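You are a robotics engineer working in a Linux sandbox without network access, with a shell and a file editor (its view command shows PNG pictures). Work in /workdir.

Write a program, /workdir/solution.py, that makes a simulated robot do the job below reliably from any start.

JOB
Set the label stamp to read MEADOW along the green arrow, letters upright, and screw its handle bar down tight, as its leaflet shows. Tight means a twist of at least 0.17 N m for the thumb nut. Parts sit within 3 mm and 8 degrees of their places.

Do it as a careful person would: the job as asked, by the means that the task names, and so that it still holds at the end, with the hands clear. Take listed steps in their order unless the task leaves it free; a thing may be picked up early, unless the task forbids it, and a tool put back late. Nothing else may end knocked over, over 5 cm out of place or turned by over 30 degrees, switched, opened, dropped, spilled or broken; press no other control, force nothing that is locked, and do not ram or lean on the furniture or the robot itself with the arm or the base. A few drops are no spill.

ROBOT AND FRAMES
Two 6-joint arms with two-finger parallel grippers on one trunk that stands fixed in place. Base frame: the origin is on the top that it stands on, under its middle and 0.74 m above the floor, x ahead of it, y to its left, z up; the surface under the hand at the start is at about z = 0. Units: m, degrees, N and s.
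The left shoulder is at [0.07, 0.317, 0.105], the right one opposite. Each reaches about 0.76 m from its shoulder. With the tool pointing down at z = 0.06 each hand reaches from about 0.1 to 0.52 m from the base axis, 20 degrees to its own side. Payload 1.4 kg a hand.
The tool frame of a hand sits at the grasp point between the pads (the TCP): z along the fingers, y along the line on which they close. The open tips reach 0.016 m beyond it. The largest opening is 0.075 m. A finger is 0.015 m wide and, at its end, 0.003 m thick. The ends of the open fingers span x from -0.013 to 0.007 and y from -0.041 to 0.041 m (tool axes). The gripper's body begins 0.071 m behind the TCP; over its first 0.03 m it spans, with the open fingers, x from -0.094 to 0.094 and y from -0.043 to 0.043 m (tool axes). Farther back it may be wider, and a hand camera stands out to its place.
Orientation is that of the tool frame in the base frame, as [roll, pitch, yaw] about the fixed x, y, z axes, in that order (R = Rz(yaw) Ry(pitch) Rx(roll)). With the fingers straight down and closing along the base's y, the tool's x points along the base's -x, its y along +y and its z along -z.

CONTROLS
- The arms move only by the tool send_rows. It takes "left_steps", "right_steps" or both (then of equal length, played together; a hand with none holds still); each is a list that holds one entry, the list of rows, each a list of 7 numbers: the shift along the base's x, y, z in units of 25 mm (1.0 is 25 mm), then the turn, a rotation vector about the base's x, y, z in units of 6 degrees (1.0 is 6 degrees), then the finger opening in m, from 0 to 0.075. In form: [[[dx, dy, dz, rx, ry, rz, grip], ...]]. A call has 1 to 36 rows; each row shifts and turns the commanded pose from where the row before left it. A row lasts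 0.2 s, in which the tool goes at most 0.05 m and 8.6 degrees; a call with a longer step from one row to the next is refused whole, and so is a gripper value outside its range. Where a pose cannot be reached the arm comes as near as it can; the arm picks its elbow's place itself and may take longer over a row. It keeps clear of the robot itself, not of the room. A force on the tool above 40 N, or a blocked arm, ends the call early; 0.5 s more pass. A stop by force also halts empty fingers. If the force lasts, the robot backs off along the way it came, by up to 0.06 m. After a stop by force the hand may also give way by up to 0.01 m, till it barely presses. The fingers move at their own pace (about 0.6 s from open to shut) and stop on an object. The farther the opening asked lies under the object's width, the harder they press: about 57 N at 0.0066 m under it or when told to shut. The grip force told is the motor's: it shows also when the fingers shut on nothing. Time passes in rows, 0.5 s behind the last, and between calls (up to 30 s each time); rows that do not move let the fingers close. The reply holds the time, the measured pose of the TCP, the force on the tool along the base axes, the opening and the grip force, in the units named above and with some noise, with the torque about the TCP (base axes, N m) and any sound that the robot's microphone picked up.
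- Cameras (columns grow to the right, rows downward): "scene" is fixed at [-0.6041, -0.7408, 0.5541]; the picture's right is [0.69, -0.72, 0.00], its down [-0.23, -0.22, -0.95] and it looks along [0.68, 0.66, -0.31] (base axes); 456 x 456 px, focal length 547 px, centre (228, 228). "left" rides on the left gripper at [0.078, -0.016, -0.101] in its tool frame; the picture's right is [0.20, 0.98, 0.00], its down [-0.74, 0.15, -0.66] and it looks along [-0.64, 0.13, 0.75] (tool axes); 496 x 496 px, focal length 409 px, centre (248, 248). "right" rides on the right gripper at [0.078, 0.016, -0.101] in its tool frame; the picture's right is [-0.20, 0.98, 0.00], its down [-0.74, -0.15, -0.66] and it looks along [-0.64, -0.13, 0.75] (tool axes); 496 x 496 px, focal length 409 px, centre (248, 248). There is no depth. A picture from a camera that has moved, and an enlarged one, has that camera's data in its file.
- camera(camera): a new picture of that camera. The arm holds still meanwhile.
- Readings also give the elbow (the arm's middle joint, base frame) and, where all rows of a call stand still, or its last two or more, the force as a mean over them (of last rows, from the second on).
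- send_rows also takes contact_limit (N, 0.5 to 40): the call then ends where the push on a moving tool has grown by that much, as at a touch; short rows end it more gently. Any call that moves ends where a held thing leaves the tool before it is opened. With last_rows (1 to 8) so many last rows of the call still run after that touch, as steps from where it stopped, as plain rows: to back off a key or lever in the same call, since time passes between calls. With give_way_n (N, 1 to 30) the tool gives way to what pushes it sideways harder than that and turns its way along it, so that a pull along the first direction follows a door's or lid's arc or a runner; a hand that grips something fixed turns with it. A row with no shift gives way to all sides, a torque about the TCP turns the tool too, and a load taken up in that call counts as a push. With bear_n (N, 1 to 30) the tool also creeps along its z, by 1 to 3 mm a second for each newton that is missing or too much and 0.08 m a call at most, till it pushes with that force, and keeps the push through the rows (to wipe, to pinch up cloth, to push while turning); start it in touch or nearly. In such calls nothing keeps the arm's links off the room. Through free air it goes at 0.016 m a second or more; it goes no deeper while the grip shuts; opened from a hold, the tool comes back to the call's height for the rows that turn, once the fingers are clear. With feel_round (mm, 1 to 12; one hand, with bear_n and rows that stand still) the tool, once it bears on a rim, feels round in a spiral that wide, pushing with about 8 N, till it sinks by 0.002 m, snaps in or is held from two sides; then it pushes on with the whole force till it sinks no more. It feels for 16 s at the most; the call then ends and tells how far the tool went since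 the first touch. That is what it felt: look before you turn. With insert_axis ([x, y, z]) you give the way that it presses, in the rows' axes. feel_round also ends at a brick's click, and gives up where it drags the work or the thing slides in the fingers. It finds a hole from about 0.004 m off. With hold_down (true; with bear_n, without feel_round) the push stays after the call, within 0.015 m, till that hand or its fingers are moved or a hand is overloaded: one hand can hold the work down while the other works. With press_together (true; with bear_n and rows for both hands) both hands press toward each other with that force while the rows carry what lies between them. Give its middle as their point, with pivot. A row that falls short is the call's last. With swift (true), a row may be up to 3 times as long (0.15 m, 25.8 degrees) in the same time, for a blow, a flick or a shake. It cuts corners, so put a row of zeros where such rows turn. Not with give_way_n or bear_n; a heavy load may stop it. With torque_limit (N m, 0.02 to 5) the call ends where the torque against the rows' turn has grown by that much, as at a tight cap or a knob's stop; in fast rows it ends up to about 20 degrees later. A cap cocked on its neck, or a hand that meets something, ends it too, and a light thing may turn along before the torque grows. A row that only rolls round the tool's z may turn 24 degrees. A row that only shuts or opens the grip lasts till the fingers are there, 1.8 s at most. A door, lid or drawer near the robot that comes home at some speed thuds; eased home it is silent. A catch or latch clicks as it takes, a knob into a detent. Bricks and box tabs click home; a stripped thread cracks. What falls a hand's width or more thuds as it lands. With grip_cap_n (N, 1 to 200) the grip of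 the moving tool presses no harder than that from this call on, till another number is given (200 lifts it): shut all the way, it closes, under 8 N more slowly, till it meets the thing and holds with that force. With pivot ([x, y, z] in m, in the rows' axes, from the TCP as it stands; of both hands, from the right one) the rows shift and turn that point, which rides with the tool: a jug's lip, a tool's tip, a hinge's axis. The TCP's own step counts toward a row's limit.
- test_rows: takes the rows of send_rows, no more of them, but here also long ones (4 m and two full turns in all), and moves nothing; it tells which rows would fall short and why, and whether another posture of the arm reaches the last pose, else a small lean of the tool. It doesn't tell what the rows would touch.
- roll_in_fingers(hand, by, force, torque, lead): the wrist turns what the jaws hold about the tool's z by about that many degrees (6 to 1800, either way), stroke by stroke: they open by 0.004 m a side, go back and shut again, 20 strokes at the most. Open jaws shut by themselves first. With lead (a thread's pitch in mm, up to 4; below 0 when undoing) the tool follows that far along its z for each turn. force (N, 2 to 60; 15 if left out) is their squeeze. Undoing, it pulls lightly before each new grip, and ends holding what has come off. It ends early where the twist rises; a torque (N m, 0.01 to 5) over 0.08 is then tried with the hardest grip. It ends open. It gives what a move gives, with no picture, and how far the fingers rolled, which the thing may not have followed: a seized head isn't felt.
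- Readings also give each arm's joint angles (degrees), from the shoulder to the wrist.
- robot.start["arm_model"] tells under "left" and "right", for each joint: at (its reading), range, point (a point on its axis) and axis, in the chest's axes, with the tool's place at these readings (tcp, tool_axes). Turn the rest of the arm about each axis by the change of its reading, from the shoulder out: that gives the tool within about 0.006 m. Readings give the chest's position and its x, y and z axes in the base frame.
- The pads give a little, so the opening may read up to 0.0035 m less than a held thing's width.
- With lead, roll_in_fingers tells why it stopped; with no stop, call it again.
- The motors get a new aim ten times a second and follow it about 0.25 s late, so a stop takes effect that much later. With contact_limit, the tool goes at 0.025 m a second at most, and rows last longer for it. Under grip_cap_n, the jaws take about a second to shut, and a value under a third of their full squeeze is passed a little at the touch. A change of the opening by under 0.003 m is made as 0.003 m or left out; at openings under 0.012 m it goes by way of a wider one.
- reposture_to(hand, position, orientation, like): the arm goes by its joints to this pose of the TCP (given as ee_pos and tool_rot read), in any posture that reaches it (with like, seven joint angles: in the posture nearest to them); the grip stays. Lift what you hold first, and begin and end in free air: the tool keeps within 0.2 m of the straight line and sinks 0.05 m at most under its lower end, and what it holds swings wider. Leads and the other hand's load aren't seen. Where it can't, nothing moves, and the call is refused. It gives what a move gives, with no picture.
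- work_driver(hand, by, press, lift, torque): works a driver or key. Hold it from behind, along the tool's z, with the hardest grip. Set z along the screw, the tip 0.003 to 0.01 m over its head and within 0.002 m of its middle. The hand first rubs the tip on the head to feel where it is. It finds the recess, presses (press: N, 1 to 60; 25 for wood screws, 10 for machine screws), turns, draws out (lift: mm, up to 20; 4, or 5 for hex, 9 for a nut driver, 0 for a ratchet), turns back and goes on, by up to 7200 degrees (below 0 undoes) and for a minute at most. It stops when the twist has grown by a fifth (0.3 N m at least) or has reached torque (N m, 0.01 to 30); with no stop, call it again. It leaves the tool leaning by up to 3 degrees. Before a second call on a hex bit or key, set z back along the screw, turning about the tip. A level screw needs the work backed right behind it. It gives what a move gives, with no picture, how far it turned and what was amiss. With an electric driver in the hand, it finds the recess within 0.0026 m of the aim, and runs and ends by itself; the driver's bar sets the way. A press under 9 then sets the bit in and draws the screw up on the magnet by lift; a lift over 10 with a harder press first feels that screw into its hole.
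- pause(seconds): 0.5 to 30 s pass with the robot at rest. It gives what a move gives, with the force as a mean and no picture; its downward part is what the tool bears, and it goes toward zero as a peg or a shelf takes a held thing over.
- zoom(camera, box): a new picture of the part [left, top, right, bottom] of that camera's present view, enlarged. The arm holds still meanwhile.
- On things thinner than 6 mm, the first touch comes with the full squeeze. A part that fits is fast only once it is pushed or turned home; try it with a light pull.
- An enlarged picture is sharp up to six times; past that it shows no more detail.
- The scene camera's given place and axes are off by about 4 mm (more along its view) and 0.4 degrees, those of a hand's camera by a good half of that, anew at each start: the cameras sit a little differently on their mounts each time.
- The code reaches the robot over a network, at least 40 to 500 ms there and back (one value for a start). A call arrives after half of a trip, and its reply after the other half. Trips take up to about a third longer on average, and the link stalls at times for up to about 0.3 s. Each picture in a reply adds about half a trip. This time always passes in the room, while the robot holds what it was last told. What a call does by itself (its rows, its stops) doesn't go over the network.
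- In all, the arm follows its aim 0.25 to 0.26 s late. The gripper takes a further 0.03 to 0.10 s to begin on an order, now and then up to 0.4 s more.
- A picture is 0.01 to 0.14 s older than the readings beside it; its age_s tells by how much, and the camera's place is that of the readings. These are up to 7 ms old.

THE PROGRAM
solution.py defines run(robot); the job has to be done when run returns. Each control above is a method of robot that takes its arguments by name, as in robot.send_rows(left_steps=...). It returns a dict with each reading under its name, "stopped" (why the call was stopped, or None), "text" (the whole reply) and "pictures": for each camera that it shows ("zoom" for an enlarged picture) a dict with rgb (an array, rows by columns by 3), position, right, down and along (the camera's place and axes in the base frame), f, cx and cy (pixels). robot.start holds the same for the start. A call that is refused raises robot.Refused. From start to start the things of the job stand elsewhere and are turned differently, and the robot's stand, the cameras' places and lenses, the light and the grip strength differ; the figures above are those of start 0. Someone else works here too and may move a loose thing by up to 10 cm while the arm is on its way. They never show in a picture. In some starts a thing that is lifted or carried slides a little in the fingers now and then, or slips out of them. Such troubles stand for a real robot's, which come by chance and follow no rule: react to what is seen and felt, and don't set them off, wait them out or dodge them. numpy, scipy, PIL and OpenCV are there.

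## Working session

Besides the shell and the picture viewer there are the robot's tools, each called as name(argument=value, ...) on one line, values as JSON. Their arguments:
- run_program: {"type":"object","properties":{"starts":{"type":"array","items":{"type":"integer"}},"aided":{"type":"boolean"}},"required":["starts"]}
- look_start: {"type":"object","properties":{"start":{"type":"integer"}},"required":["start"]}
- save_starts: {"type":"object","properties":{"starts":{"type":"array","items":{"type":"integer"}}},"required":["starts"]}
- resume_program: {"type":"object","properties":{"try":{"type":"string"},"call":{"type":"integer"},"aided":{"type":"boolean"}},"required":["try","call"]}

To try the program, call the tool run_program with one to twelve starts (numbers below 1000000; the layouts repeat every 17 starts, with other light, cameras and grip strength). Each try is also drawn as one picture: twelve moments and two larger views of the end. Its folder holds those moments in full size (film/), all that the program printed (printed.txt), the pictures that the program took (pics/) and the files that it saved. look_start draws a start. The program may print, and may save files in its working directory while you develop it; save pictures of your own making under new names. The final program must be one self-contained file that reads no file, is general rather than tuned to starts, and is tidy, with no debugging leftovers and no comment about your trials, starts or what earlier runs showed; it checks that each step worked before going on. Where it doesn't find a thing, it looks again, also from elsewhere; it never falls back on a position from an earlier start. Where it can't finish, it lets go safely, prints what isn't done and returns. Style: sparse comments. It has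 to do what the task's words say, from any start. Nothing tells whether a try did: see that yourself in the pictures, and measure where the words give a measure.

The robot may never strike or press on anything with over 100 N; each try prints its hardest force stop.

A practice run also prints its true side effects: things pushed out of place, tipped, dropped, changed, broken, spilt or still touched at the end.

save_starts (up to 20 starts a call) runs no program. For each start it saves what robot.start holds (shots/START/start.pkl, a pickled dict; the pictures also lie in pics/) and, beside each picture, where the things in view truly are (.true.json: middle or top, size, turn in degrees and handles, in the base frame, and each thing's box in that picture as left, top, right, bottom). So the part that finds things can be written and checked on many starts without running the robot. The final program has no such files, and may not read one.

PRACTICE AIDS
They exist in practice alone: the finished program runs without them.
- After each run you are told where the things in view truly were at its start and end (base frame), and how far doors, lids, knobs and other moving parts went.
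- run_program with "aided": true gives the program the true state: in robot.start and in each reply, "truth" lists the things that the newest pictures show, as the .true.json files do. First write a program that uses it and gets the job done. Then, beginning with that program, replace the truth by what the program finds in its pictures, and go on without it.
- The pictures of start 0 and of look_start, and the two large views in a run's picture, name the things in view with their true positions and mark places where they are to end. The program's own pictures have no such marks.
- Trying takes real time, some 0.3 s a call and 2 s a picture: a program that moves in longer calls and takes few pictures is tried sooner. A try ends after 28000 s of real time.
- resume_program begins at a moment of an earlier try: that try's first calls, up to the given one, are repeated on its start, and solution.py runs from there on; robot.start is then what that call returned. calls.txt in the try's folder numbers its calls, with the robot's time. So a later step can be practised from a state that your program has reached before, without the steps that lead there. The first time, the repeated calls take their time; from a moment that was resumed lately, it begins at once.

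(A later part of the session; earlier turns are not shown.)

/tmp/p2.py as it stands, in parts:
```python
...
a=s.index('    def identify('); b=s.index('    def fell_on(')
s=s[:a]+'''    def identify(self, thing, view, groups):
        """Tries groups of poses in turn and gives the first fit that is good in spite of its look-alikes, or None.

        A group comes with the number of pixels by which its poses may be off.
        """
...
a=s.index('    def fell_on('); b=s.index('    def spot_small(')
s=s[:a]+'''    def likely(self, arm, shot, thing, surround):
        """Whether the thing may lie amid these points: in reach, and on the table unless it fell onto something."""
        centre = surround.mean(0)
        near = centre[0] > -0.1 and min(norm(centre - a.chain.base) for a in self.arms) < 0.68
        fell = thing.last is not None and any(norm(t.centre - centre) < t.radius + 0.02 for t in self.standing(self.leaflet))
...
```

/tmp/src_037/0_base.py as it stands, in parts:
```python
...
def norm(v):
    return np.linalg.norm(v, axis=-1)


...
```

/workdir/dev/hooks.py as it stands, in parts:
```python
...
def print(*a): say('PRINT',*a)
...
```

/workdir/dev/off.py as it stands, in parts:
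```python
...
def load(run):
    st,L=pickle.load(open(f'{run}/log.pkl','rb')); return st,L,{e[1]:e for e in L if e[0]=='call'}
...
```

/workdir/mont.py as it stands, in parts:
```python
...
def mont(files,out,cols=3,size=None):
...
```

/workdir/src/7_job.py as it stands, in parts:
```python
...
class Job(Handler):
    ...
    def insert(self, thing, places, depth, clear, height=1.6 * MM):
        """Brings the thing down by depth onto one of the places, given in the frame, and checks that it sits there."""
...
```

run_program(starts=[147,148,149,150,151,152], aided=false)

```text
start 147: the program ran to its end; ended at 1583 s after 708 calls; force stops 0; side effects: none; picture: runs/038_start147/film.png
truly, at the start (base frame, m): letter block middle [0.136, 0.234, 0.017], turned 4.0 degrees; letter block middle [0.492, 0.084, 0.017], turned -109.0 degrees; letter block middle [0.458, 0.25, 0.017], turned 3.0 degrees; letter block middle [0.435, 0.43, 0.017], turned -5.0 degrees; letter block middle [0.254, 0.138, 0.017], turned 23.0 degrees; letter block middle [0.224, -0.008, 0.017], turned 31.0 degrees; handle bar middle [0.223, -0.195, 0.032], turned -19.0 degrees; thumb nut middle [0.452, -0.027, 0.007], turned 178.0 degrees; thumb nut middle [0.379, -0.114, 0.007], turned -32.0 degrees; letter holder middle [0.337, 0.305, 0.009], turned -90.0 degrees; stamp frame middle [0.352, 0.06, 0.044], turned -90.0 degrees; toy lantern middle [0.242, -0.511, 0.049], turned -90.0 degrees; toadstool cap middle [0.332, -0.54, 0.01], turned -90.0 degrees; toadstool stem middle [0.242, -0.553, 0.033], turned -90.0 degrees; toadstool stem middle [0.242, -0.595, 0.033], turned -90.0 degrees; peg holder middle [0.242, -0.595, 0.01], turned -90.0 degrees
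truly, at the end (base frame, m): letter block middle [0.353, 0.116, 0.028], turned -90.0 degrees; letter block middle [0.352, 0.094, 0.028], turned -90.0 degrees; letter block middle [0.352, 0.072, 0.028], turned -90.0 degrees; letter block middle [0.352, 0.05, 0.028], turned -90.0 degrees; letter block middle [0.352, 0.005, 0.028], turned -90.0 degrees; handle bar middle [0.352, 0.061, 0.077], turned -90.0 degrees; thumb nut middle [0.353, 0.145, 0.064], turned -63.0 degrees; thumb nut middle [0.351, -0.025, 0.064], turned -68.0 degrees; toy lantern middle [0.242, -0.511, 0.049], turned -90.0 degrees; toadstool stem middle [0.242, -0.553, 0.033], turned -90.0 degrees; toadstool stem middle [0.242, -0.595, 0.033], turned -90.0 degrees; letter holder middle [0.337, 0.305, 0.009], turned -90.0 degrees; peg holder middle [0.242, -0.595, 0.01], turned -90.0 degrees; toadstool cap middle [0.332, -0.54, 0.01], turned -90.0 degrees; chimney pot middle [0.242, -0.637, 0.027], turned -90.0 degrees; toadstool stem middle [0.242, -0.679, 0.033], turned -90.0 degrees
Done: the stamp reads MEADOW and both thumb nuts are tight.

start 148: the program ran to its end; ended at 1696 s after 861 calls; force stops 0; side effects: none; picture: runs/038_start148/film.png
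truly, at the start (base frame, m): letter block middle [0.176, 0.205, 0.017], turned 129.0 degrees; letter block middle [0.263, -0.014, 0.017], turned -140.0 degrees; letter block middle [0.228, -0.129, 0.017], turned 17.0 degrees; letter block middle [0.443, 0.042, 0.017], turned 22.0 degrees; letter block middle [0.228, 0.022, 0.01], turned 21.0 degrees; letter block middle [0.448, -0.097, 0.017], turned 131.0 degrees; handle bar middle [0.463, -0.318, 0.032], turned -103.0 degrees; thumb nut middle [0.33, -0.339, 0.007], turned -121.0 degrees; stamp frame middle [0.352, -0.14, 0.044], turned -90.0 degrees; letter holder middle [0.333, 0.099, 0.009], turned -93.0 degrees; stamp leaflet middle [0.617, -0.17, 0.133], turned -92.0 degrees
truly, at the end (base frame, m): letter block middle [0.352, -0.108, 0.028], turned -90.0 degrees; letter block middle [0.352, -0.129, 0.028], turned -91.0 degrees; letter block middle [0.352, -0.152, 0.028], turned -90.0 degrees; letter block middle [0.352, -0.196, 0.028], turned -90.0 degrees; handle bar middle [0.352, -0.14, 0.077], turned -91.0 degrees; thumb nut middle [0.351, -0.225, 0.064], turned 67.0 degrees; thumb nut middle [0.353, -0.055, 0.064], turned 33.0 degrees; toy lantern middle [0.242, -0.711, 0.049], turned -90.0 degrees; stamp frame middle [0.352, -0.14, 0.044], turned -90.0 degrees; toadstool stem middle [0.242, -0.753, 0.033], turned -90.0 degrees; letter holder middle [0.333, 0.099, 0.009], turned -93.0 degrees; toadstool cap middle [0.332, -0.74, 0.01], turned -90.0 degrees; peg holder middle [0.242, -0.795, 0.01], turned -90.0 degrees
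Done: the stamp reads MEADOW and both thumb nuts are tight.

start 149: the program ran to its end; ended at 1426 s after 770 calls; force stops 0; side effects: none; picture: runs/038_start149/film.png
truly, at the start (base frame, m): letter block middle [0.436, 0.177, 0.017], turned 23.0 degrees; letter block middle [0.162, 0.075, 0.017], turned 53.0 degrees; letter block middle [0.528, 0.117, 0.017], turned 20.0 degrees; letter block middle [0.421, -0.113, 0.017], turned -14.0 degrees; letter block middle [0.275, 0.034, 0.017], turned -44.0 degrees; letter block middle [0.27, -0.013, 0.017], turned -109.0 degrees; handle bar middle [0.189, -0.49, 0.032], turned 45.0 degrees; thumb nut middle [0.204, -0.011, 0.007], turned -175.0 degrees; thumb nut middle [0.199, -0.351, 0.007], turned -93.0 degrees; letter holder middle [0.337, 0.155, 0.009], turned -90.0 degrees; stamp frame middle [0.352, -0.09, 0.044], turned -90.0 degrees; stamp leaflet middle [0.631, -0.149, 0.133], turned -86.0 degrees; toy lantern middle [0.242, -0.661, 0.049], turned -90.0 degrees; toadstool stem middle [0.242, -0.703, 0.033], turned -90.0 degrees
truly, at the end (base frame, m): letter block middle [0.352, -0.035, 0.028], turned -90.0 degrees; letter block middle [0.352, -0.057, 0.028], turned -90.0 degrees; letter block middle [0.352, -0.079, 0.028], turned -90.0 degrees; letter block middle [0.352, -0.102, 0.028], turned -90.0 degrees; letter block middle [0.352, -0.124, 0.028], turned -90.0 degrees; letter block middle [0.351, -0.146, 0.028], turned -91.0 degrees; handle bar middle [0.351, -0.091, 0.077], turned 90.0 degrees; thumb nut middle [0.353, -0.005, 0.064], turned -9.0 degrees; thumb nut middle [0.351, -0.175, 0.064], turned -162.0 degrees; toy lantern middle [0.242, -0.661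, 0.049], turned -90.0 degrees; letter holder middle [0.337, 0.155, 0.009], turned -90.0 degrees; toadstool stem middle [0.242, -0.703, 0.033], turned -90.0 degrees; toadstool cap middle [0.332, -0.69, 0.01], turned -90.0 degrees; toadstool stem middle [0.242, -0.745, 0.033], turned -90.0 degrees; peg holder middle [0.242, -0.745, 0.01], turned -90.0 degrees; chimney pot middle [0.242, -0.787, 0.027], turned -90.0 degrees
Done: the stamp reads MEADOW and both thumb nuts are tight.

start 150: the program ran to its end; ended at 1248 s after 663 calls; force stops 0; side effects: none; picture: runs/038_start150/film.png
truly, at the start (base frame, m): letter block middle [0.226, 0.202, 0.017], turned 89.0 degrees; letter block middle [0.354, -0.2, 0.017], turned -38.0 degrees; letter block middle [0.591, -0.209, 0.017], turned -158.0 degrees; letter block middle [0.114, -0.07, 0.017], turned 140.0 degrees; letter block middle [0.249, -0.119, 0.017], turned 145.0 degrees; letter block middle [0.172, -0.134, 0.017], turned 43.0 degrees; handle bar middle [0.439, -0.447, 0.032], turned -75.0 degrees; thumb nut middle [0.505, -0.318, 0.007], turned 120.0 degrees; thumb nut middle [0.558, -0.259, 0.007], turned 177.0 degrees; stamp frame middle [0.419, -0.133, 0.044], turned -45.0 degrees; letter holder middle [0.235, 0.03, 0.009], turned -45.0 degrees; stamp leaflet middle [0.648, 0.007, 0.133], turned -48.0 degrees
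truly, at the end (base frame, m): letter block middle [0.38, -0.094, 0.028], turned -45.0 degrees; letter block middle [0.395, -0.11, 0.028], turned -45.0 degrees; letter block middle [0.411, -0.126, 0.028], turned -45.0 degrees; letter block middle [0.427, -0.141, 0.028], turned -45.0 degrees; letter block middle [0.442, -0.157, 0.028], turned -45.0 degrees; letter block middle [0.458, -0.172, 0.028], turned -45.0 degrees; handle bar middle [0.418, -0.134, 0.077], turned -45.0 degrees; thumb nut middle [0.359, -0.073, 0.064], turned -60.0 degrees; thumb nut middle [0.479, -0.194, 0.064], turned 165.0 degrees; stamp frame middle [0.419, -0.133, 0.044], turned -45.0 degrees; charcoal carton middle [-0.232, 0.355, 0.01], turned -51.0 degrees; letter holder middle [0.235, 0.03, 0.009], turned -45.0 degrees
Done: the stamp reads MEADOW and both thumb nuts are tight.

start 151: the program ran to its end; ended at 1484 s after 865 calls; force stops 0; side effects: none; picture: runs/038_start151/film.png
truly, at the start (base frame, m): letter block middle [0.352, 0.276, 0.017], turned -43.0 degrees; letter block middle [0.523, 0.238, 0.017], turned 61.0 degrees; letter block middle [0.534, 0.163, 0.017], turned -33.0 degrees; letter block middle [0.446, 0.027, 0.017], turned 133.0 degrees; letter block middle [0.304, -0.178, 0.017], turned -169.0 degrees; handle bar middle [0.305, -0.344, 0.032], turned 11.0 degrees; thumb nut middle [0.435, -0.185, 0.007], turned 21.0 degrees; thumb nut middle [0.406, -0.471, 0.007], turned -26.0 degrees; letter holder middle [0.337, 0.155, 0.009], turned -90.0 degrees; stamp frame middle [0.352, -0.09, 0.044], turned -90.0 degrees; stamp leaflet middle [0.64, -0.082, 0.133], turned -91.0 degrees; toy lantern middle [0.242, -0.661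, 0.049], turned -90.0 degrees
truly, at the end (base frame, m): letter block middle [0.352, -0.035, 0.028], turned -90.0 degrees; letter block middle [0.352, -0.079, 0.028], turned -90.0 degrees; letter block middle [0.352, -0.101, 0.028], turned -91.0 degrees; letter block middle [0.352, -0.123, 0.028], turned -91.0 degrees; letter block middle [0.352, -0.145, 0.028], turned -91.0 degrees; handle bar middle [0.352, -0.09, 0.077], turned 89.0 degrees; thumb nut middle [0.352, -0.175, 0.064], turned -12.0 degrees; toy lantern middle [0.242, -0.661, 0.049], turned -90.0 degrees; letter holder middle [0.337, 0.155, 0.009], turned -90.0 degrees; toadstool stem middle [0.242, -0.703, 0.033], turned -90.0 degrees; moss tin middle [0.157, 0.715, 0.01], turned -70.0 degrees; toadstool cap middle [0.332, -0.69, 0.01], turned -90.0 degrees; toadstool stem middle [0.242, -0.745, 0.033], turned -90.0 degrees; peg holder middle [0.242, -0.745, 0.01], turned -90.0 degrees; coir tablet middle [0.317, 0.72, 0.01], turned -90.0 degrees; stamp frame middle [0.352, -0.09, 0.044], turned -90.0 degrees
Setback: cannot make out the frame
Setback: the letter D is not where it was
Done: the stamp reads MEADOW and both thumb nuts are tight.

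start 152: the program ran to its end; ended at 1774 s after 893 calls; force stops 0; side effects: none; picture: runs/038_start152/film.png
truly, at the start (base frame, m): letter block middle [0.209, 0.34, 0.017], turned -81.0 degrees; letter block middle [0.441, 0.45, 0.017], turned 98.0 degrees; letter block middle [0.239, -0.017, 0.017], turned -38.0 degrees; letter block middle [0.227, 0.124, 0.017], turned 176.0 degrees; letter block middle [0.437, 0.265, 0.017], turned -37.0 degrees; letter block middle [0.178, 0.021, 0.017], turned -36.0 degrees; handle bar middle [0.312, -0.315, 0.032], turned -27.0 degrees; thumb nut middle [0.162, -0.157, 0.007], turned -23.0 degrees; thumb nut middle [0.428, -0.012, 0.007], turned 152.0 degrees; letter holder middle [0.337, 0.305, 0.009], turned -90.0 degrees; stamp leaflet middle [0.602, 0.158, 0.133], turned -79.0 degrees; stamp frame middle [0.352, 0.06, 0.044], turned -90.0 degrees; toy lantern middle [0.242, -0.511, 0.049], turned -90.0 degrees; toadstool cap middle [0.332, -0.54, 0.01], turned -90.0 degrees; toadstool stem middle [0.242, -0.553, 0.033], turned -90.0 degrees; toadstool cap middle [0.377, -0.6, 0.01], turned -90.0 degrees
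truly, at the end (base frame, m): letter block middle [0.353, 0.116, 0.028], turned -90.0 degrees; letter block middle [0.352, 0.093, 0.028], turned -90.0 degrees; letter block middle [0.352, 0.072, 0.028], turned -90.0 degrees; letter block middle [0.352, 0.049, 0.028], turned -90.0 degrees; handle bar middle [0.352, 0.061, 0.077], turned -91.0 degrees; thumb nut middle [0.351, -0.025, 0.064], turned -116.0 degrees; thumb nut middle [0.352, 0.145, 0.064], turned -76.0 degrees; toy lantern middle [0.242, -0.511, 0.049], turned -90.0 degrees; toadstool stem middle [0.242, -0.553, 0.033], turned -90.0 degrees; toadstool stem middle [0.242, -0.595, 0.033], turned -90.0 degrees; letter holder middle [0.337, 0.305, 0.009], turned -90.0 degrees; peg holder middle [0.242, -0.595, 0.01], turned -90.0 degrees; toadstool cap middle [0.332, -0.54, 0.01], turned -90.0 degrees; chimney pot middle [0.242, -0.637, 0.027], turned -90.0 degrees; toadstool stem middle [0.242, -0.679, 0.033], turned -90.0 degrees; toadstool cap middle [0.377, -0.6, 0.01], turned -90.0 degrees
Setback: the letter A is not where it was
Setback: the right arm stopped in row 8 (right hand): the held thing left the tool; the commanded pose is now the measured one
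Setback: the left arm stopped in row 6 (left hand): the held thing left the tool; the commanded pose is now the measured one
Done: the stamp reads MEADOW and both thumb nuts are tight.
```

```bash
cd /workdir; ls runs/038_start147 runs/038_start147/film; ls runs/038_start147/pics | tail -8; head -5 runs/038_start147/calls.txt; tail -5 runs/038_start147/calls.txt; cat mont.py
```

```text
runs/038_start147:
calls.txt
film
film.png
pics
printed.txt
solution.py

runs/038_start147/film:
00_0s.png
01_51s.png
02_90s.png
03_156s.png
04_247s.png
05_345s.png
06_537s.png
07_708s.png
08_887s.png
09_1096s.png
10_1291s.png
11_1583s.png
752_right.json
752_right.png
753_zoom.json
753_zoom.png
756_right.json
756_right.png
757_zoom.json
757_zoom.png
1 0.3 s camera
2 1.1 s camera
3 1.8 s camera
4 7.7 s reposture_to
5 8.2 s test_rows
704 1572.3 s send_rows
705 1574.9 s send_rows
706 1576.1 s reposture_to
707 1576.6 s test_rows
708 1582.4 s send_rows
import sys,cv2,numpy as np
def mont(files,out,cols=3,size=None):
    ims=[cv2.imread(f) if isinstance(f,str) else f for f in files]
    size=size or max(i.shape[0] for i in ims)
    o=[]
    for f,i in zip(files,ims):
        s=size/max(i.shape[:2]); i=cv2.resize(i,None,fx=s,fy=s,interpolation=cv2.INTER_AREA if s<1 else cv2.INTER_CUBIC)
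        c=np.zeros((size,size,3),np.uint8); c[:i.shape[0],:i.shape[1]]=i[:size,:size]
        if isinstance(f,str): cv2.putText(c,f.split('/')[-1][:-4],(3,14),0,0.5,(0,255,255),1)
        o.append(c)
    while len(o)%cols: o.append(o[0]*0)
    cv2.imwrite(out,np.vstack([np.hstack(o[i:i+cols]) for i in range(0,len(o),cols)]))
if __name__=='__main__':
    mont(sys.argv[4:],sys.argv[1],int(sys.argv[2]),int(sys.argv[3]))
```

View /workdir/runs/038_start151/film.png

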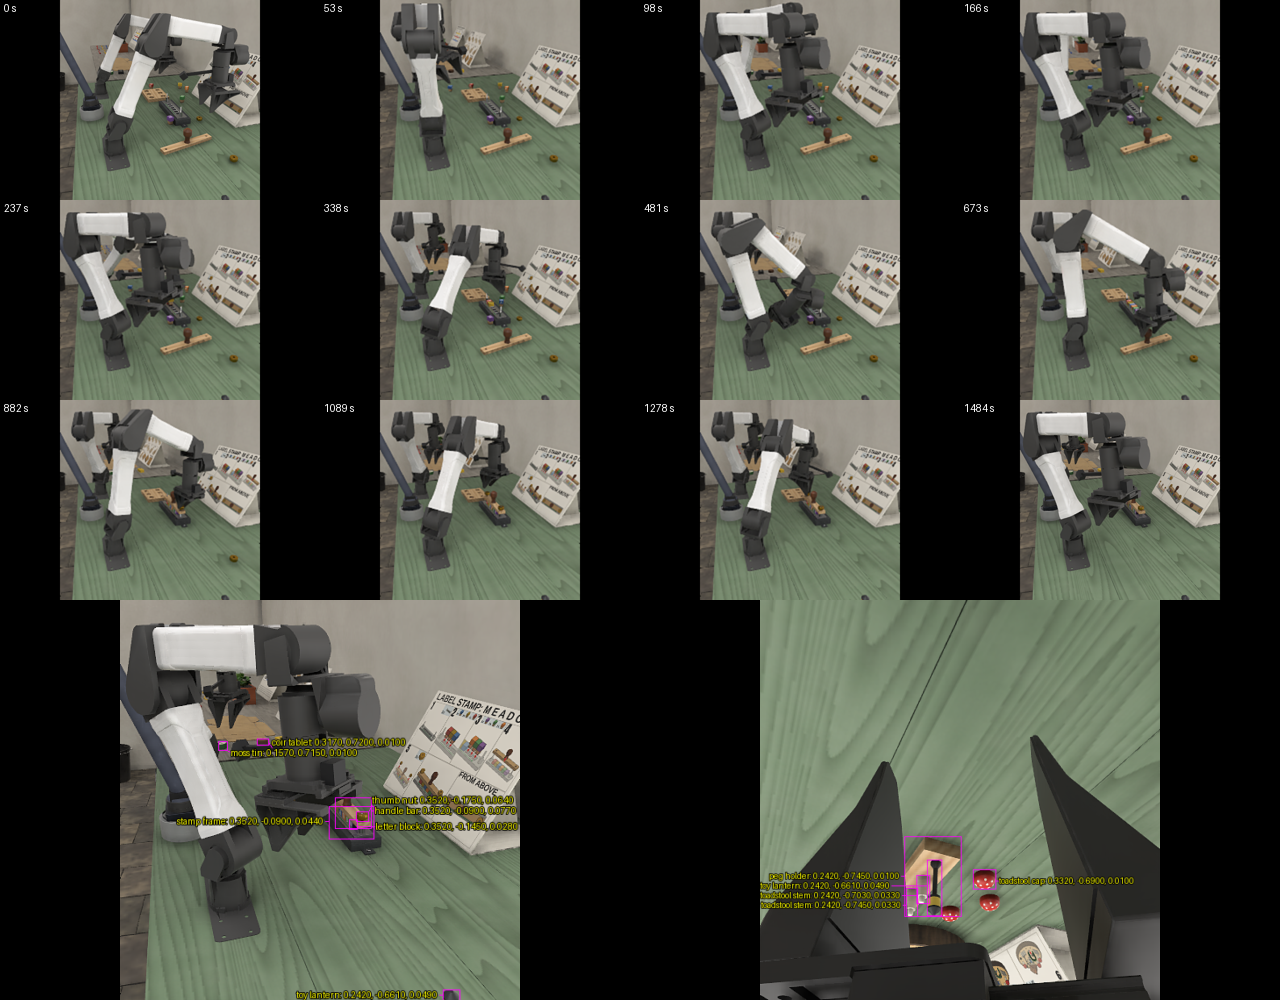

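```bash
cd /workdir && cat > dev/verify.py <<'EOF'
import sys,glob,os,re,json,cv2,numpy as np
sys.path.insert(0,'/workdir')
from mont import mont
out=[]
for d in sys.argv[2:]:
    fs=sorted(glob.glob(d+'/pics/*.png'),key=lambda f:int(os.path.basename(f).split('_')[0]))
    z=['zoom' in f for f in fs]
    idx=[i for i in range(len(fs)-6) if not z[i] and all(z[i+1:i+7])]
    word=fs[idx[-1]] if idx else fs[0]
    # last views of two different nuts: by camera position
    zs=[f for f in fs if 'zoom' in f]
    def hit(f):
        j=json.load(open(f[:-4]+'.json')); j=j.get('camera',j)
        p=np.array(j['position']);a=np.array(j['along'])+np.array(j['right'])*(248-j['cx'])/j['f']+np.array(j['down'])*(248-j['cy'])/j['f']
        return p+a*(0.065-p[2])/a[2]
    last=zs[-1]; other=next(f for f in zs[::-1] if np.linalg.norm(hit(f)-hit(last))>0.1)
    full=fs[fs.index(last)-1]
    ims=[cv2.imread(f) for f in (word,other,last)]
    for im,f in zip(ims,(word,other,last)):
        cv2.putText(im,d.split('start')[-1]+' '+os.path.basename(f)[:-4],(5,25),0,0.8,(0,255,255),2)
    out+=ims
    print(d,word,other,last)
mont(out,sys.argv[1],3,440)
EOF
python3 dev/verify.py /tmp/v1.png runs/038_start14[789]; python3 dev/verify.py /tmp/v2.png runs/038_start15[012]
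```

```text
runs/038_start147 runs/038_start147/pics/330_left.png runs/038_start147/pics/725_zoom.png runs/038_start147/pics/757_zoom.png
runs/038_start148 runs/038_start148/pics/468_right.png runs/038_start148/pics/875_zoom.png runs/038_start148/pics/910_zoom.png
runs/038_start149 runs/038_start149/pics/381_right.png runs/038_start149/pics/772_zoom.png runs/038_start149/pics/807_zoom.png
runs/038_start150 runs/038_start150/pics/303_right.png runs/038_start150/pics/684_zoom.png runs/038_start150/pics/710_zoom.png
runs/038_start151 runs/038_start151/pics/514_right.png runs/038_start151/pics/883_zoom.png runs/038_start151/pics/912_zoom.png
runs/038_start152 runs/038_start152/pics/436_left.png runs/038_start152/pics/907_zoom.png runs/038_start152/pics/939_zoom.png
```

View /tmp/v1.png

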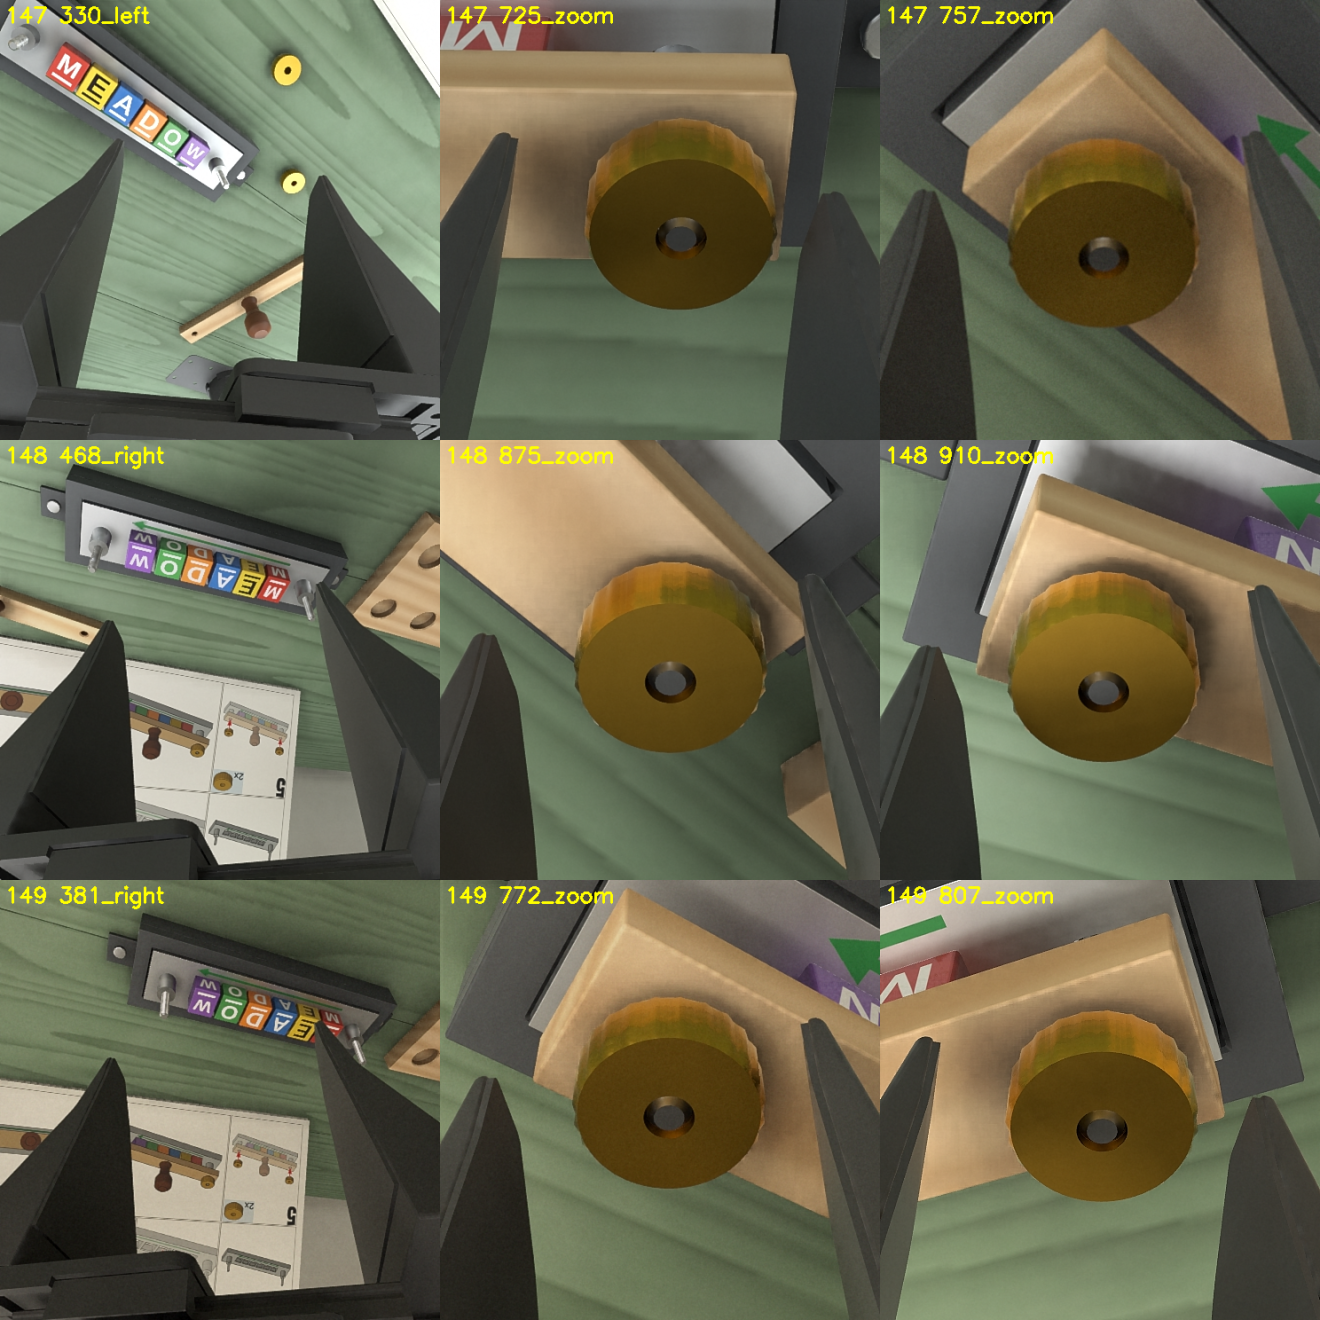

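View /tmp/v2.png

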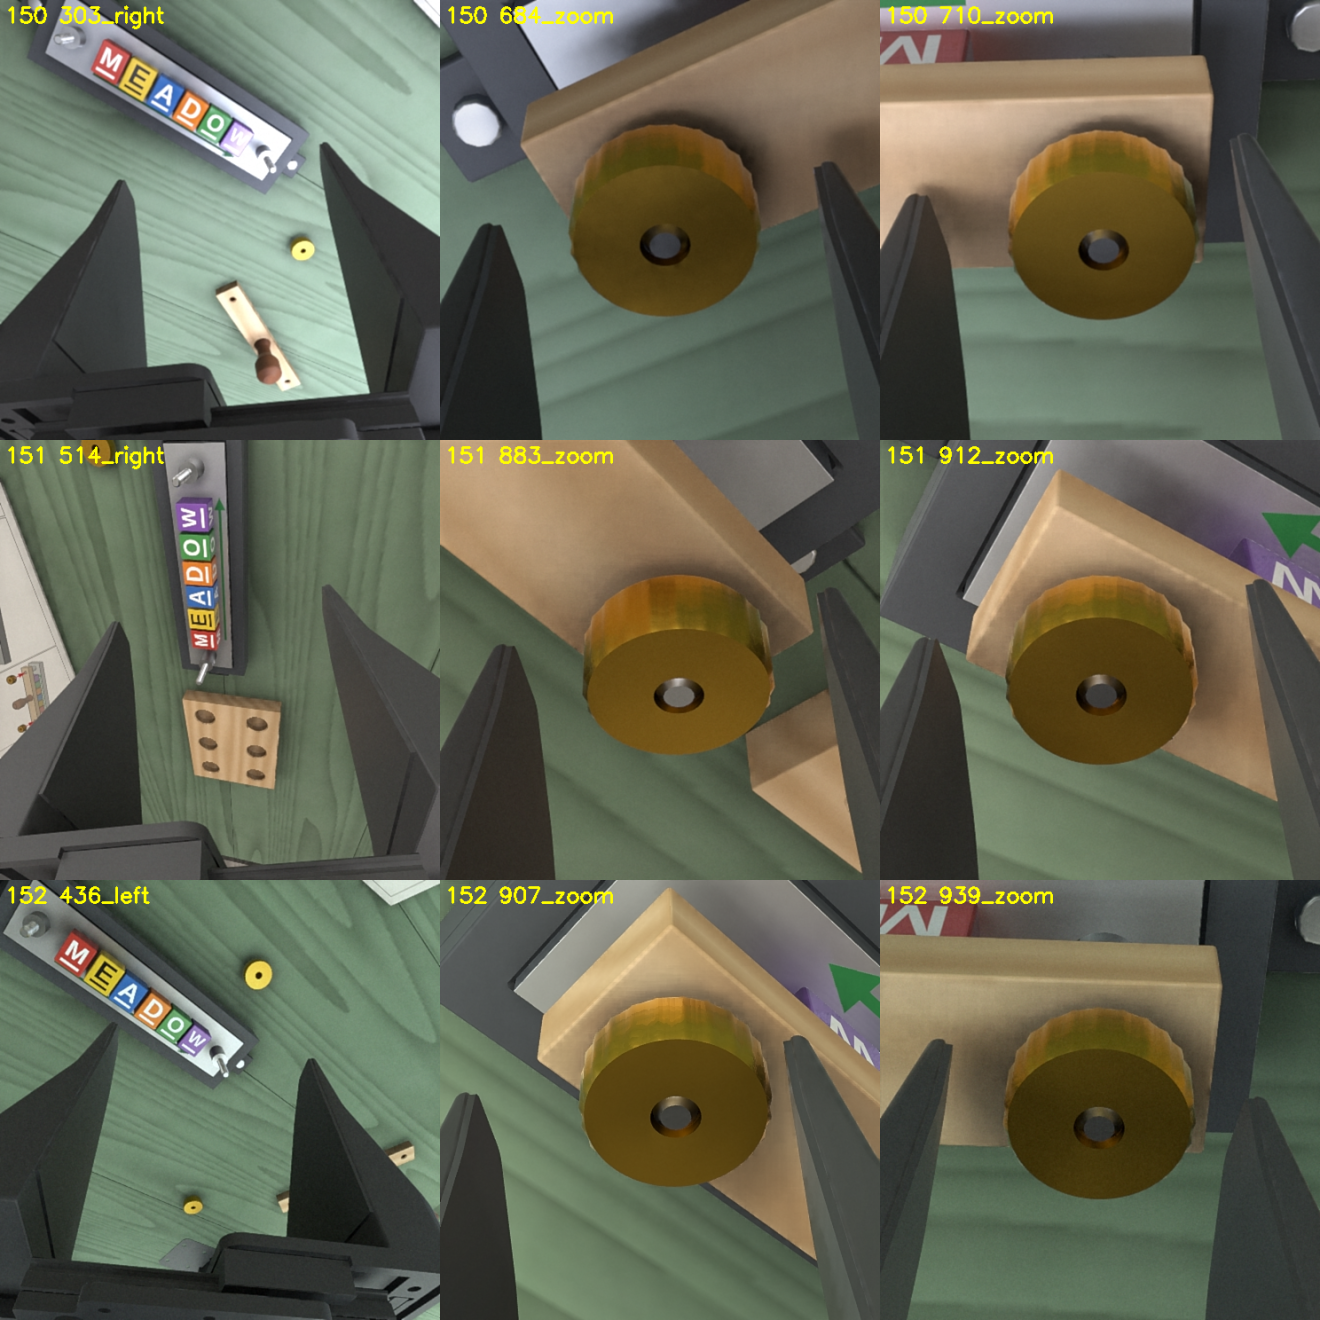

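run_program(starts=[153,154,155,156,157,158], aided=false)

```text
start 153: the program ran to its end; ended at 1329 s after 731 calls; force stops 0; side effects: none; picture: runs/039_start153/film.png
truly, at the start (base frame, m): letter block middle [0.273, 0.22, 0.017], turned -10.0 degrees; letter block middle [0.336, 0.51, 0.017], turned 122.0 degrees; letter block middle [0.203, 0.335, 0.017], turned -111.0 degrees; letter block middle [0.458, 0.279, 0.017], turned 119.0 degrees; letter block middle [0.208, 0.159, 0.017], turned -146.0 degrees; letter block middle [0.562, 0.443, 0.017], turned -125.0 degrees; handle bar middle [0.146, -0.076, 0.032], turned 62.0 degrees; thumb nut middle [0.218, 0.096, 0.007], turned -93.0 degrees; thumb nut middle [0.423, -0.019, 0.007], turned 94.0 degrees; letter holder middle [0.337, 0.405, 0.009], turned -90.0 degrees
truly, at the end (base frame, m): letter block middle [0.352, 0.216, 0.028], turned -90.0 degrees; letter block middle [0.352, 0.193, 0.028], turned -90.0 degrees; letter block middle [0.352, 0.171, 0.028], turned -90.0 degrees; letter block middle [0.352, 0.15, 0.028], turned -90.0 degrees; handle bar middle [0.351, 0.161, 0.077], turned 90.0 degrees; thumb nut middle [0.352, 0.245, 0.064], turned -70.0 degrees; thumb nut middle [0.352, 0.075, 0.064], turned 71.0 degrees; toy lantern middle [0.242, -0.411, 0.049], turned -90.0 degrees; toadstool stem middle [0.242, -0.453, 0.033], turned -90.0 degrees; toadstool stem middle [0.242, -0.495, 0.033], turned -90.0 degrees; peg holder middle [0.242, -0.495, 0.01], turned -90.0 degrees; chimney pot middle [0.242, -0.537, 0.027], turned -90.0 degrees; letter holder middle [0.337, 0.405, 0.009], turned -90.0 degrees; toadstool cap middle [0.332, -0.44,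 0.01], turned -90.0 degrees; toadstool stem middle [0.242, -0.579, 0.033], turned -90.0 degrees; toadstool cap middle [0.377, -0.5, 0.01], turned -90.0 degrees
Done: the stamp reads MEADOW and both thumb nuts are tight.

start 154: the program ran to its end; ended at 1422 s after 793 calls; force stops 0; side effects: none; picture: runs/039_start154/film.png
truly, at the start (base frame, m): letter block middle [0.451, -0.013, 0.017], turned 80.0 degrees; letter block middle [0.48, 0.28, 0.017], turned 85.0 degrees; letter block middle [0.237, 0.224, 0.017], turned 69.0 degrees; letter block middle [0.472, 0.222, 0.017], turned 166.0 degrees; letter block middle [0.531, 0.35, 0.017], turned -127.0 degrees; letter block middle [0.205, 0.16, 0.017], turned 27.0 degrees; handle bar middle [0.348, -0.338, 0.032], turned 150.0 degrees; thumb nut middle [0.333, -0.118, 0.007], turned -135.0 degrees; letter holder middle [0.337, 0.305, 0.009], turned -90.0 degrees; stamp frame middle [0.352, 0.06, 0.044], turned -90.0 degrees; stamp leaflet middle [0.629, 0.065, 0.133], turned -89.0 degrees
truly, at the end (base frame, m): letter block middle [0.352, 0.116, 0.028], turned -90.0 degrees; letter block middle [0.352, 0.094, 0.028], turned -90.0 degrees; letter block middle [0.352, 0.072, 0.028], turned -90.0 degrees; letter block middle [0.352, 0.05, 0.028], turned -90.0 degrees; letter block middle [0.352, 0.006, 0.028], turned -90.0 degrees; handle bar middle [0.352, 0.06, 0.077], turned 89.0 degrees; thumb nut middle [0.352, 0.145, 0.064], turned -135.0 degrees; thumb nut middle [0.351, -0.025, 0.064], turned 34.0 degrees; toy lantern middle [0.242, -0.511, 0.049], turned -90.0 degrees; toadstool stem middle [0.242, -0.553, 0.033], turned -90.0 degrees; toadstool stem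 middle [0.242, -0.595, 0.033], turned -90.0 degrees; letter holder middle [0.337, 0.305, 0.009], turned -90.0 degrees; peg holder middle [0.242, -0.595, 0.01], turned -90.0 degrees; toadstool cap middle [0.332, -0.54, 0.01], turned -90.0 degrees; chimney pot middle [0.242, -0.637, 0.027], turned -90.0 degrees; toadstool stem middle [0.242, -0.679, 0.033], turned -90.0 degrees
Done: the stamp reads MEADOW and both thumb nuts are tight.

start 155: the program ran to its end; ended at 1456 s after 777 calls; force stops 0; side effects: none; picture: runs/039_start155/film.png
truly, at the start (base frame, m): letter block middle [0.205, 0.003, 0.017], turned 96.0 degrees; letter block middle [0.46, 0.027, 0.017], turned 151.0 degrees; letter block middle [0.236, -0.105, 0.017], turned -167.0 degrees; letter block middle [0.426, 0.115, 0.017], turned -166.0 degrees; letter block middle [0.448, 0.171, 0.017], turned -62.0 degrees; letter block middle [0.257, 0.024, 0.017], turned 179.0 degrees; handle bar middle [0.268, -0.411, 0.032], turned 102.0 degrees; thumb nut middle [0.278, -0.226, 0.007], turned 141.0 degrees; thumb nut middle [0.485, -0.295, 0.007], turned 165.0 degrees; letter holder middle [0.337, 0.205, 0.009], turned -90.0 degrees; stamp frame middle [0.352, -0.04, 0.044], turned -90.0 degrees; stamp leaflet middle [0.615, -0.042, 0.133], turned -88.0 degrees; toy lantern middle [0.242, -0.611, 0.049], turned -90.0 degrees; toadstool cap middle [0.332, -0.64, 0.01], turned -90.0 degrees; peg holder middle [0.242, -0.695, 0.01], turned -90.0 degrees
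truly, at the end (base frame, m): letter block middle [0.353, 0.015, 0.028], turned -90.0 degrees; letter block middle [0.353, -0.007, 0.028], turned -90.0 degrees; letter block middle [0.352, -0.029, 0.028], turned -90.0 degrees; letter block middle [0.352, -0.051, 0.028], turned -90.0 degrees; letter block middle [0.352, -0.095, 0.028], turned -90.0 degrees; handle bar middle [0.352, -0.041, 0.077], turned 89.0 degrees; thumb nut middle [0.352, 0.045, 0.064], turned 88.0 degrees; thumb nut middle [0.352, -0.125, 0.064], turned 0.0 degrees; toy lantern middle [0.242, -0.611, 0.049], turned -90.0 degrees; toadstool stem middle [0.242, -0.653, 0.033], turned -90.0 degrees; letter holder middle [0.337, 0.205, 0.009], turned -90.0 degrees; toadstool stem middle [0.242, -0.695, 0.033], turned -90.0 degrees; toadstool cap middle [0.332, -0.64, 0.01], turned -90.0 degrees; peg holder middle [0.242, -0.695, 0.01], turned -90.0 degrees; toadstool cap middle [0.377, -0.7, 0.01], turned -90.0 degrees; stamp frame middle [0.352, -0.04, 0.044], turned -90.0 degrees
Setback: the letter M is not where it was
Done: the stamp reads MEADOW and both thumb nuts are tight.

start 156: the program ran to its end; ended at 1519 s after 738 calls; force stops 0; side effects: none; picture: runs/039_start156/film.png
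truly, at the start (base frame, m): letter block middle [0.426, -0.045, 0.017], turned 150.0 degrees; letter block middle [0.435, 0.194, 0.017], turned -25.0 degrees; letter block middle [0.504, 0.286, 0.017], turned -177.0 degrees; letter block middle [0.207, 0.236, 0.017], turned -161.0 degrees; letter block middle [0.382, 0.4, 0.017], turned 54.0 degrees; handle bar middle [0.162, -0.215, 0.032], turned 89.0 degrees; thumb nut middle [0.446, 0.04, 0.007], turned -173.0 degrees; thumb nut middle [0.425, -0.117, 0.007], turned 15.0 degrees; letter holder middle [0.337, 0.205, 0.009], turned -90.0 degrees; stamp frame middle [0.352, -0.04, 0.044], turned -90.0 degrees; stamp leaflet middle [0.591, 0.013, 0.133], turned -93.0 degrees; toy lantern middle [0.242, -0.611, 0.049], turned -90.0 degrees; toadstool cap middle [0.332, -0.64, 0.01], turned -90.0 degrees; toadstool stem middle [0.242, -0.653, 0.033], turned -90.0 degrees; toadstool cap middle [0.377, -0.7, 0.01], turned -90.0 degrees; toadstool stem middle [0.242, -0.695, 0.033], turned -90.0 degrees
truly, at the end (base frame, m): letter block middle [0.352, 0.015, 0.028], turned -90.0 degrees; letter block middle [0.352, -0.008, 0.028], turned -90.0 degrees; letter block middle [0.352, -0.029, 0.028], turned -90.0 degrees; letter block middle [0.352, -0.051, 0.028], turned -90.0 degrees; handle bar middle [0.351, -0.04, 0.077], turned 90.0 degrees; thumb nut middle [0.352, 0.045, 0.064], turned -70.0 degrees; toy lantern middle [0.242, -0.611, 0.049], turned -90.0 degrees; toadstool stem middle [0.242, -0.653, 0.033], turned -90.0 degrees; letter holder middle [0.337, 0.205, 0.009], turned -90.0 degrees; toadstool stem middle [0.242, -0.695, 0.033], turned -90.0 degrees; toadstool cap middle [0.332, -0.64, 0.01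], turned -90.0 degrees; peg holder middle [0.242, -0.695, 0.01], turned -90.0 degrees; chimney pot middle [0.242, -0.737, 0.027], turned -90.0 degrees; toadstool stem middle [0.242, -0.779, 0.033], turned -90.0 degrees; toadstool cap middle [0.377, -0.7, 0.01], turned -90.0 degrees; toadstool cap middle [0.337, -0.765, 0.01], turned -90.0 degrees
Done: the stamp reads MEADOW and both thumb nuts are tight.

start 157: the program ran to its end; ended at 1491 s after 762 calls; force stops 0; side effects: none; picture: runs/039_start157/film.png
truly, at the start (base frame, m): letter block middle [0.074, 0.039, 0.017], turned 114.0 degrees; letter block middle [0.474, 0.0, 0.017], turned -84.0 degrees; letter block middle [0.243, -0.062, 0.017], turned -130.0 degrees; letter block middle [0.43, 0.234, 0.017], turned 133.0 degrees; letter block middle [0.442, -0.112, 0.017], turned -101.0 degrees; letter block middle [0.278, 0.003, 0.017], turned 155.0 degrees; handle bar middle [0.416, -0.305, 0.032], turned -110.0 degrees; thumb nut middle [0.228, -0.143, 0.007], turned -105.0 degrees; thumb nut middle [0.195, -0.025, 0.007], turned 72.0 degrees; letter holder middle [0.337, 0.155, 0.009], turned -90.0 degrees; stamp frame middle [0.352, -0.09, 0.044], turned -90.0 degrees; stamp leaflet middle [0.619, -0.123, 0.133], turned -86.0 degrees; toy lantern middle [0.242, -0.661, 0.049], turned -90.0 degrees; toadstool stem middle [0.242, -0.703, 0.033], turned -90.0 degrees
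truly, at the end (base frame, m): letter block middle [0.353, -0.035, 0.028], turned -90.0 degrees; letter block middle [0.353, -0.057, 0.028], turned -90.0 degrees; letter block middle [0.352, -0.079, 0.028], turned -90.0 degrees; letter block middle [0.352, -0.101, 0.028], turned -91.0 degrees; letter block middle [0.351, -0.123, 0.028], turned -90.0 degrees; letter block middle [0.352, -0.144, 0.028], turned -90.0 degrees; handle bar middle [0.352, -0.09, 0.077], turned -90.0 degrees; thumb nut middle [0.351, -0.175, 0.064], turned -117.0 degrees; thumb nut middle [0.353, -0.005, 0.064], turned -148.0 degrees; toy lantern middle [0.242, -0.661, 0.049], turned -90.0 degrees; letter holder middle [0.337, 0.155, 0.009], turned -90.0 degrees; toadstool stem middle [0.242, -0.703, 0.033], turned -90.0 degrees; toadstool cap middle [0.332, -0.69, 0.01], turned -90.0 degrees; toadstool stem middle [0.242, -0.745, 0.033], turned -90.0 degrees; peg holder middle [0.242, -0.745, 0.01], turned -90.0 degrees; stamp frame middle [0.352, -0.09, 0.044], turned -90.0 degrees
Done: the stamp reads MEADOW and both thumb nuts are tight.

start 158: the program ran to its end; ended at 1435 s after 802 calls; force stops 0; side effects: none; picture: runs/039_start158/film.png
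truly, at the start (base frame, m): letter block middle [0.389, 0.112, 0.017], turned -179.0 degrees; letter block middle [0.125, 0.169, 0.017], turned 179.0 degrees; letter block middle [0.177, 0.073, 0.017], turned 81.0 degrees; letter block middle [0.404, 0.003, 0.017], turned 74.0 degrees; letter block middle [0.376, 0.389, 0.017], turned 3.0 degrees; letter block middle [0.394, 0.046, 0.017], turned 97.0 degrees; handle bar middle [0.302, -0.242, 0.032], turned 100.0 degrees; thumb nut middle [0.224, 0.135, 0.007], turned -151.0 degrees; letter holder middle [0.287, 0.305, 0.009], turned -90.0 degrees; stamp frame middle [0.302, 0.06, 0.044], turned -90.0 degrees; stamp leaflet middle [0.56, 0.014, 0.133], turned -89.0 degrees
truly, at the end (base frame, m): letter block middle [0.303, 0.115, 0.028], turned -90.0 degrees; letter block middle [0.303, 0.093, 0.028], turned -90.0 degrees; letter block middle [0.302, 0.071, 0.028], turned -90.0 degrees; letter block middle [0.302, 0.049, 0.028], turned -90.0 degrees; handle bar middle [0.303, 0.06, 0.077], turned -91.0 degrees; thumb nut middle [0.302, 0.145, 0.064], turned 15.0 degrees; toy lantern middle [0.192, -0.511, 0.049], turned -90.0 degrees; toadstool stem middle [0.192, -0.553, 0.033], turned -90.0 degrees; letter holder middle [0.287, 0.305, 0.009], turned -90.0 degrees; toadstool stem middle [0.192, -0.595, 0.033], turned -90.0 degrees; toadstool cap middle [0.282, -0.54, 0.01], turned -90.0 degrees; peg holder middle [0.192, -0.595, 0.01], turned -90.0 degrees; toadstool cap middle [0.327, -0.6, 0.01], turned -90.0 degrees; toadstool cap middle [0.287, -0.665, 0.01], turned -90.0 degrees; stamp frame middle [0.302, 0.06, 0.044], turned -90.0 degrees
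Setback: the left arm stopped in row 9 (left hand): the held thing left the tool; the commanded pose is now the measured one
Done: the stamp reads MEADOW and both thumb nuts are tight.
```

```bash
cd /workdir; python3 dev/verify.py /tmp/v1.png runs/039_start15[345]; python3 dev/verify.py /tmp/v2.png runs/039_start15[678]
```

```text
runs/039_start153 runs/039_start153/pics/409_left.png runs/039_start153/pics/743_zoom.png runs/039_start153/pics/776_zoom.png
runs/039_start154 runs/039_start154/pics/431_left.png runs/039_start154/pics/814_zoom.png runs/039_start154/pics/843_zoom.png
runs/039_start155 runs/039_start155/pics/389_right.png runs/039_start155/pics/792_zoom.png runs/039_start155/pics/826_zoom.png
runs/039_start156 runs/039_start156/pics/390_left.png runs/039_start156/pics/754_zoom.png runs/039_start156/pics/788_zoom.png
runs/039_start157 runs/039_start157/pics/369_right.png runs/039_start157/pics/774_zoom.png runs/039_start157/pics/807_zoom.png
runs/039_start158 runs/039_start158/pics/444_left.png runs/039_start158/pics/821_zoom.png runs/039_start158/pics/852_zoom.png
```

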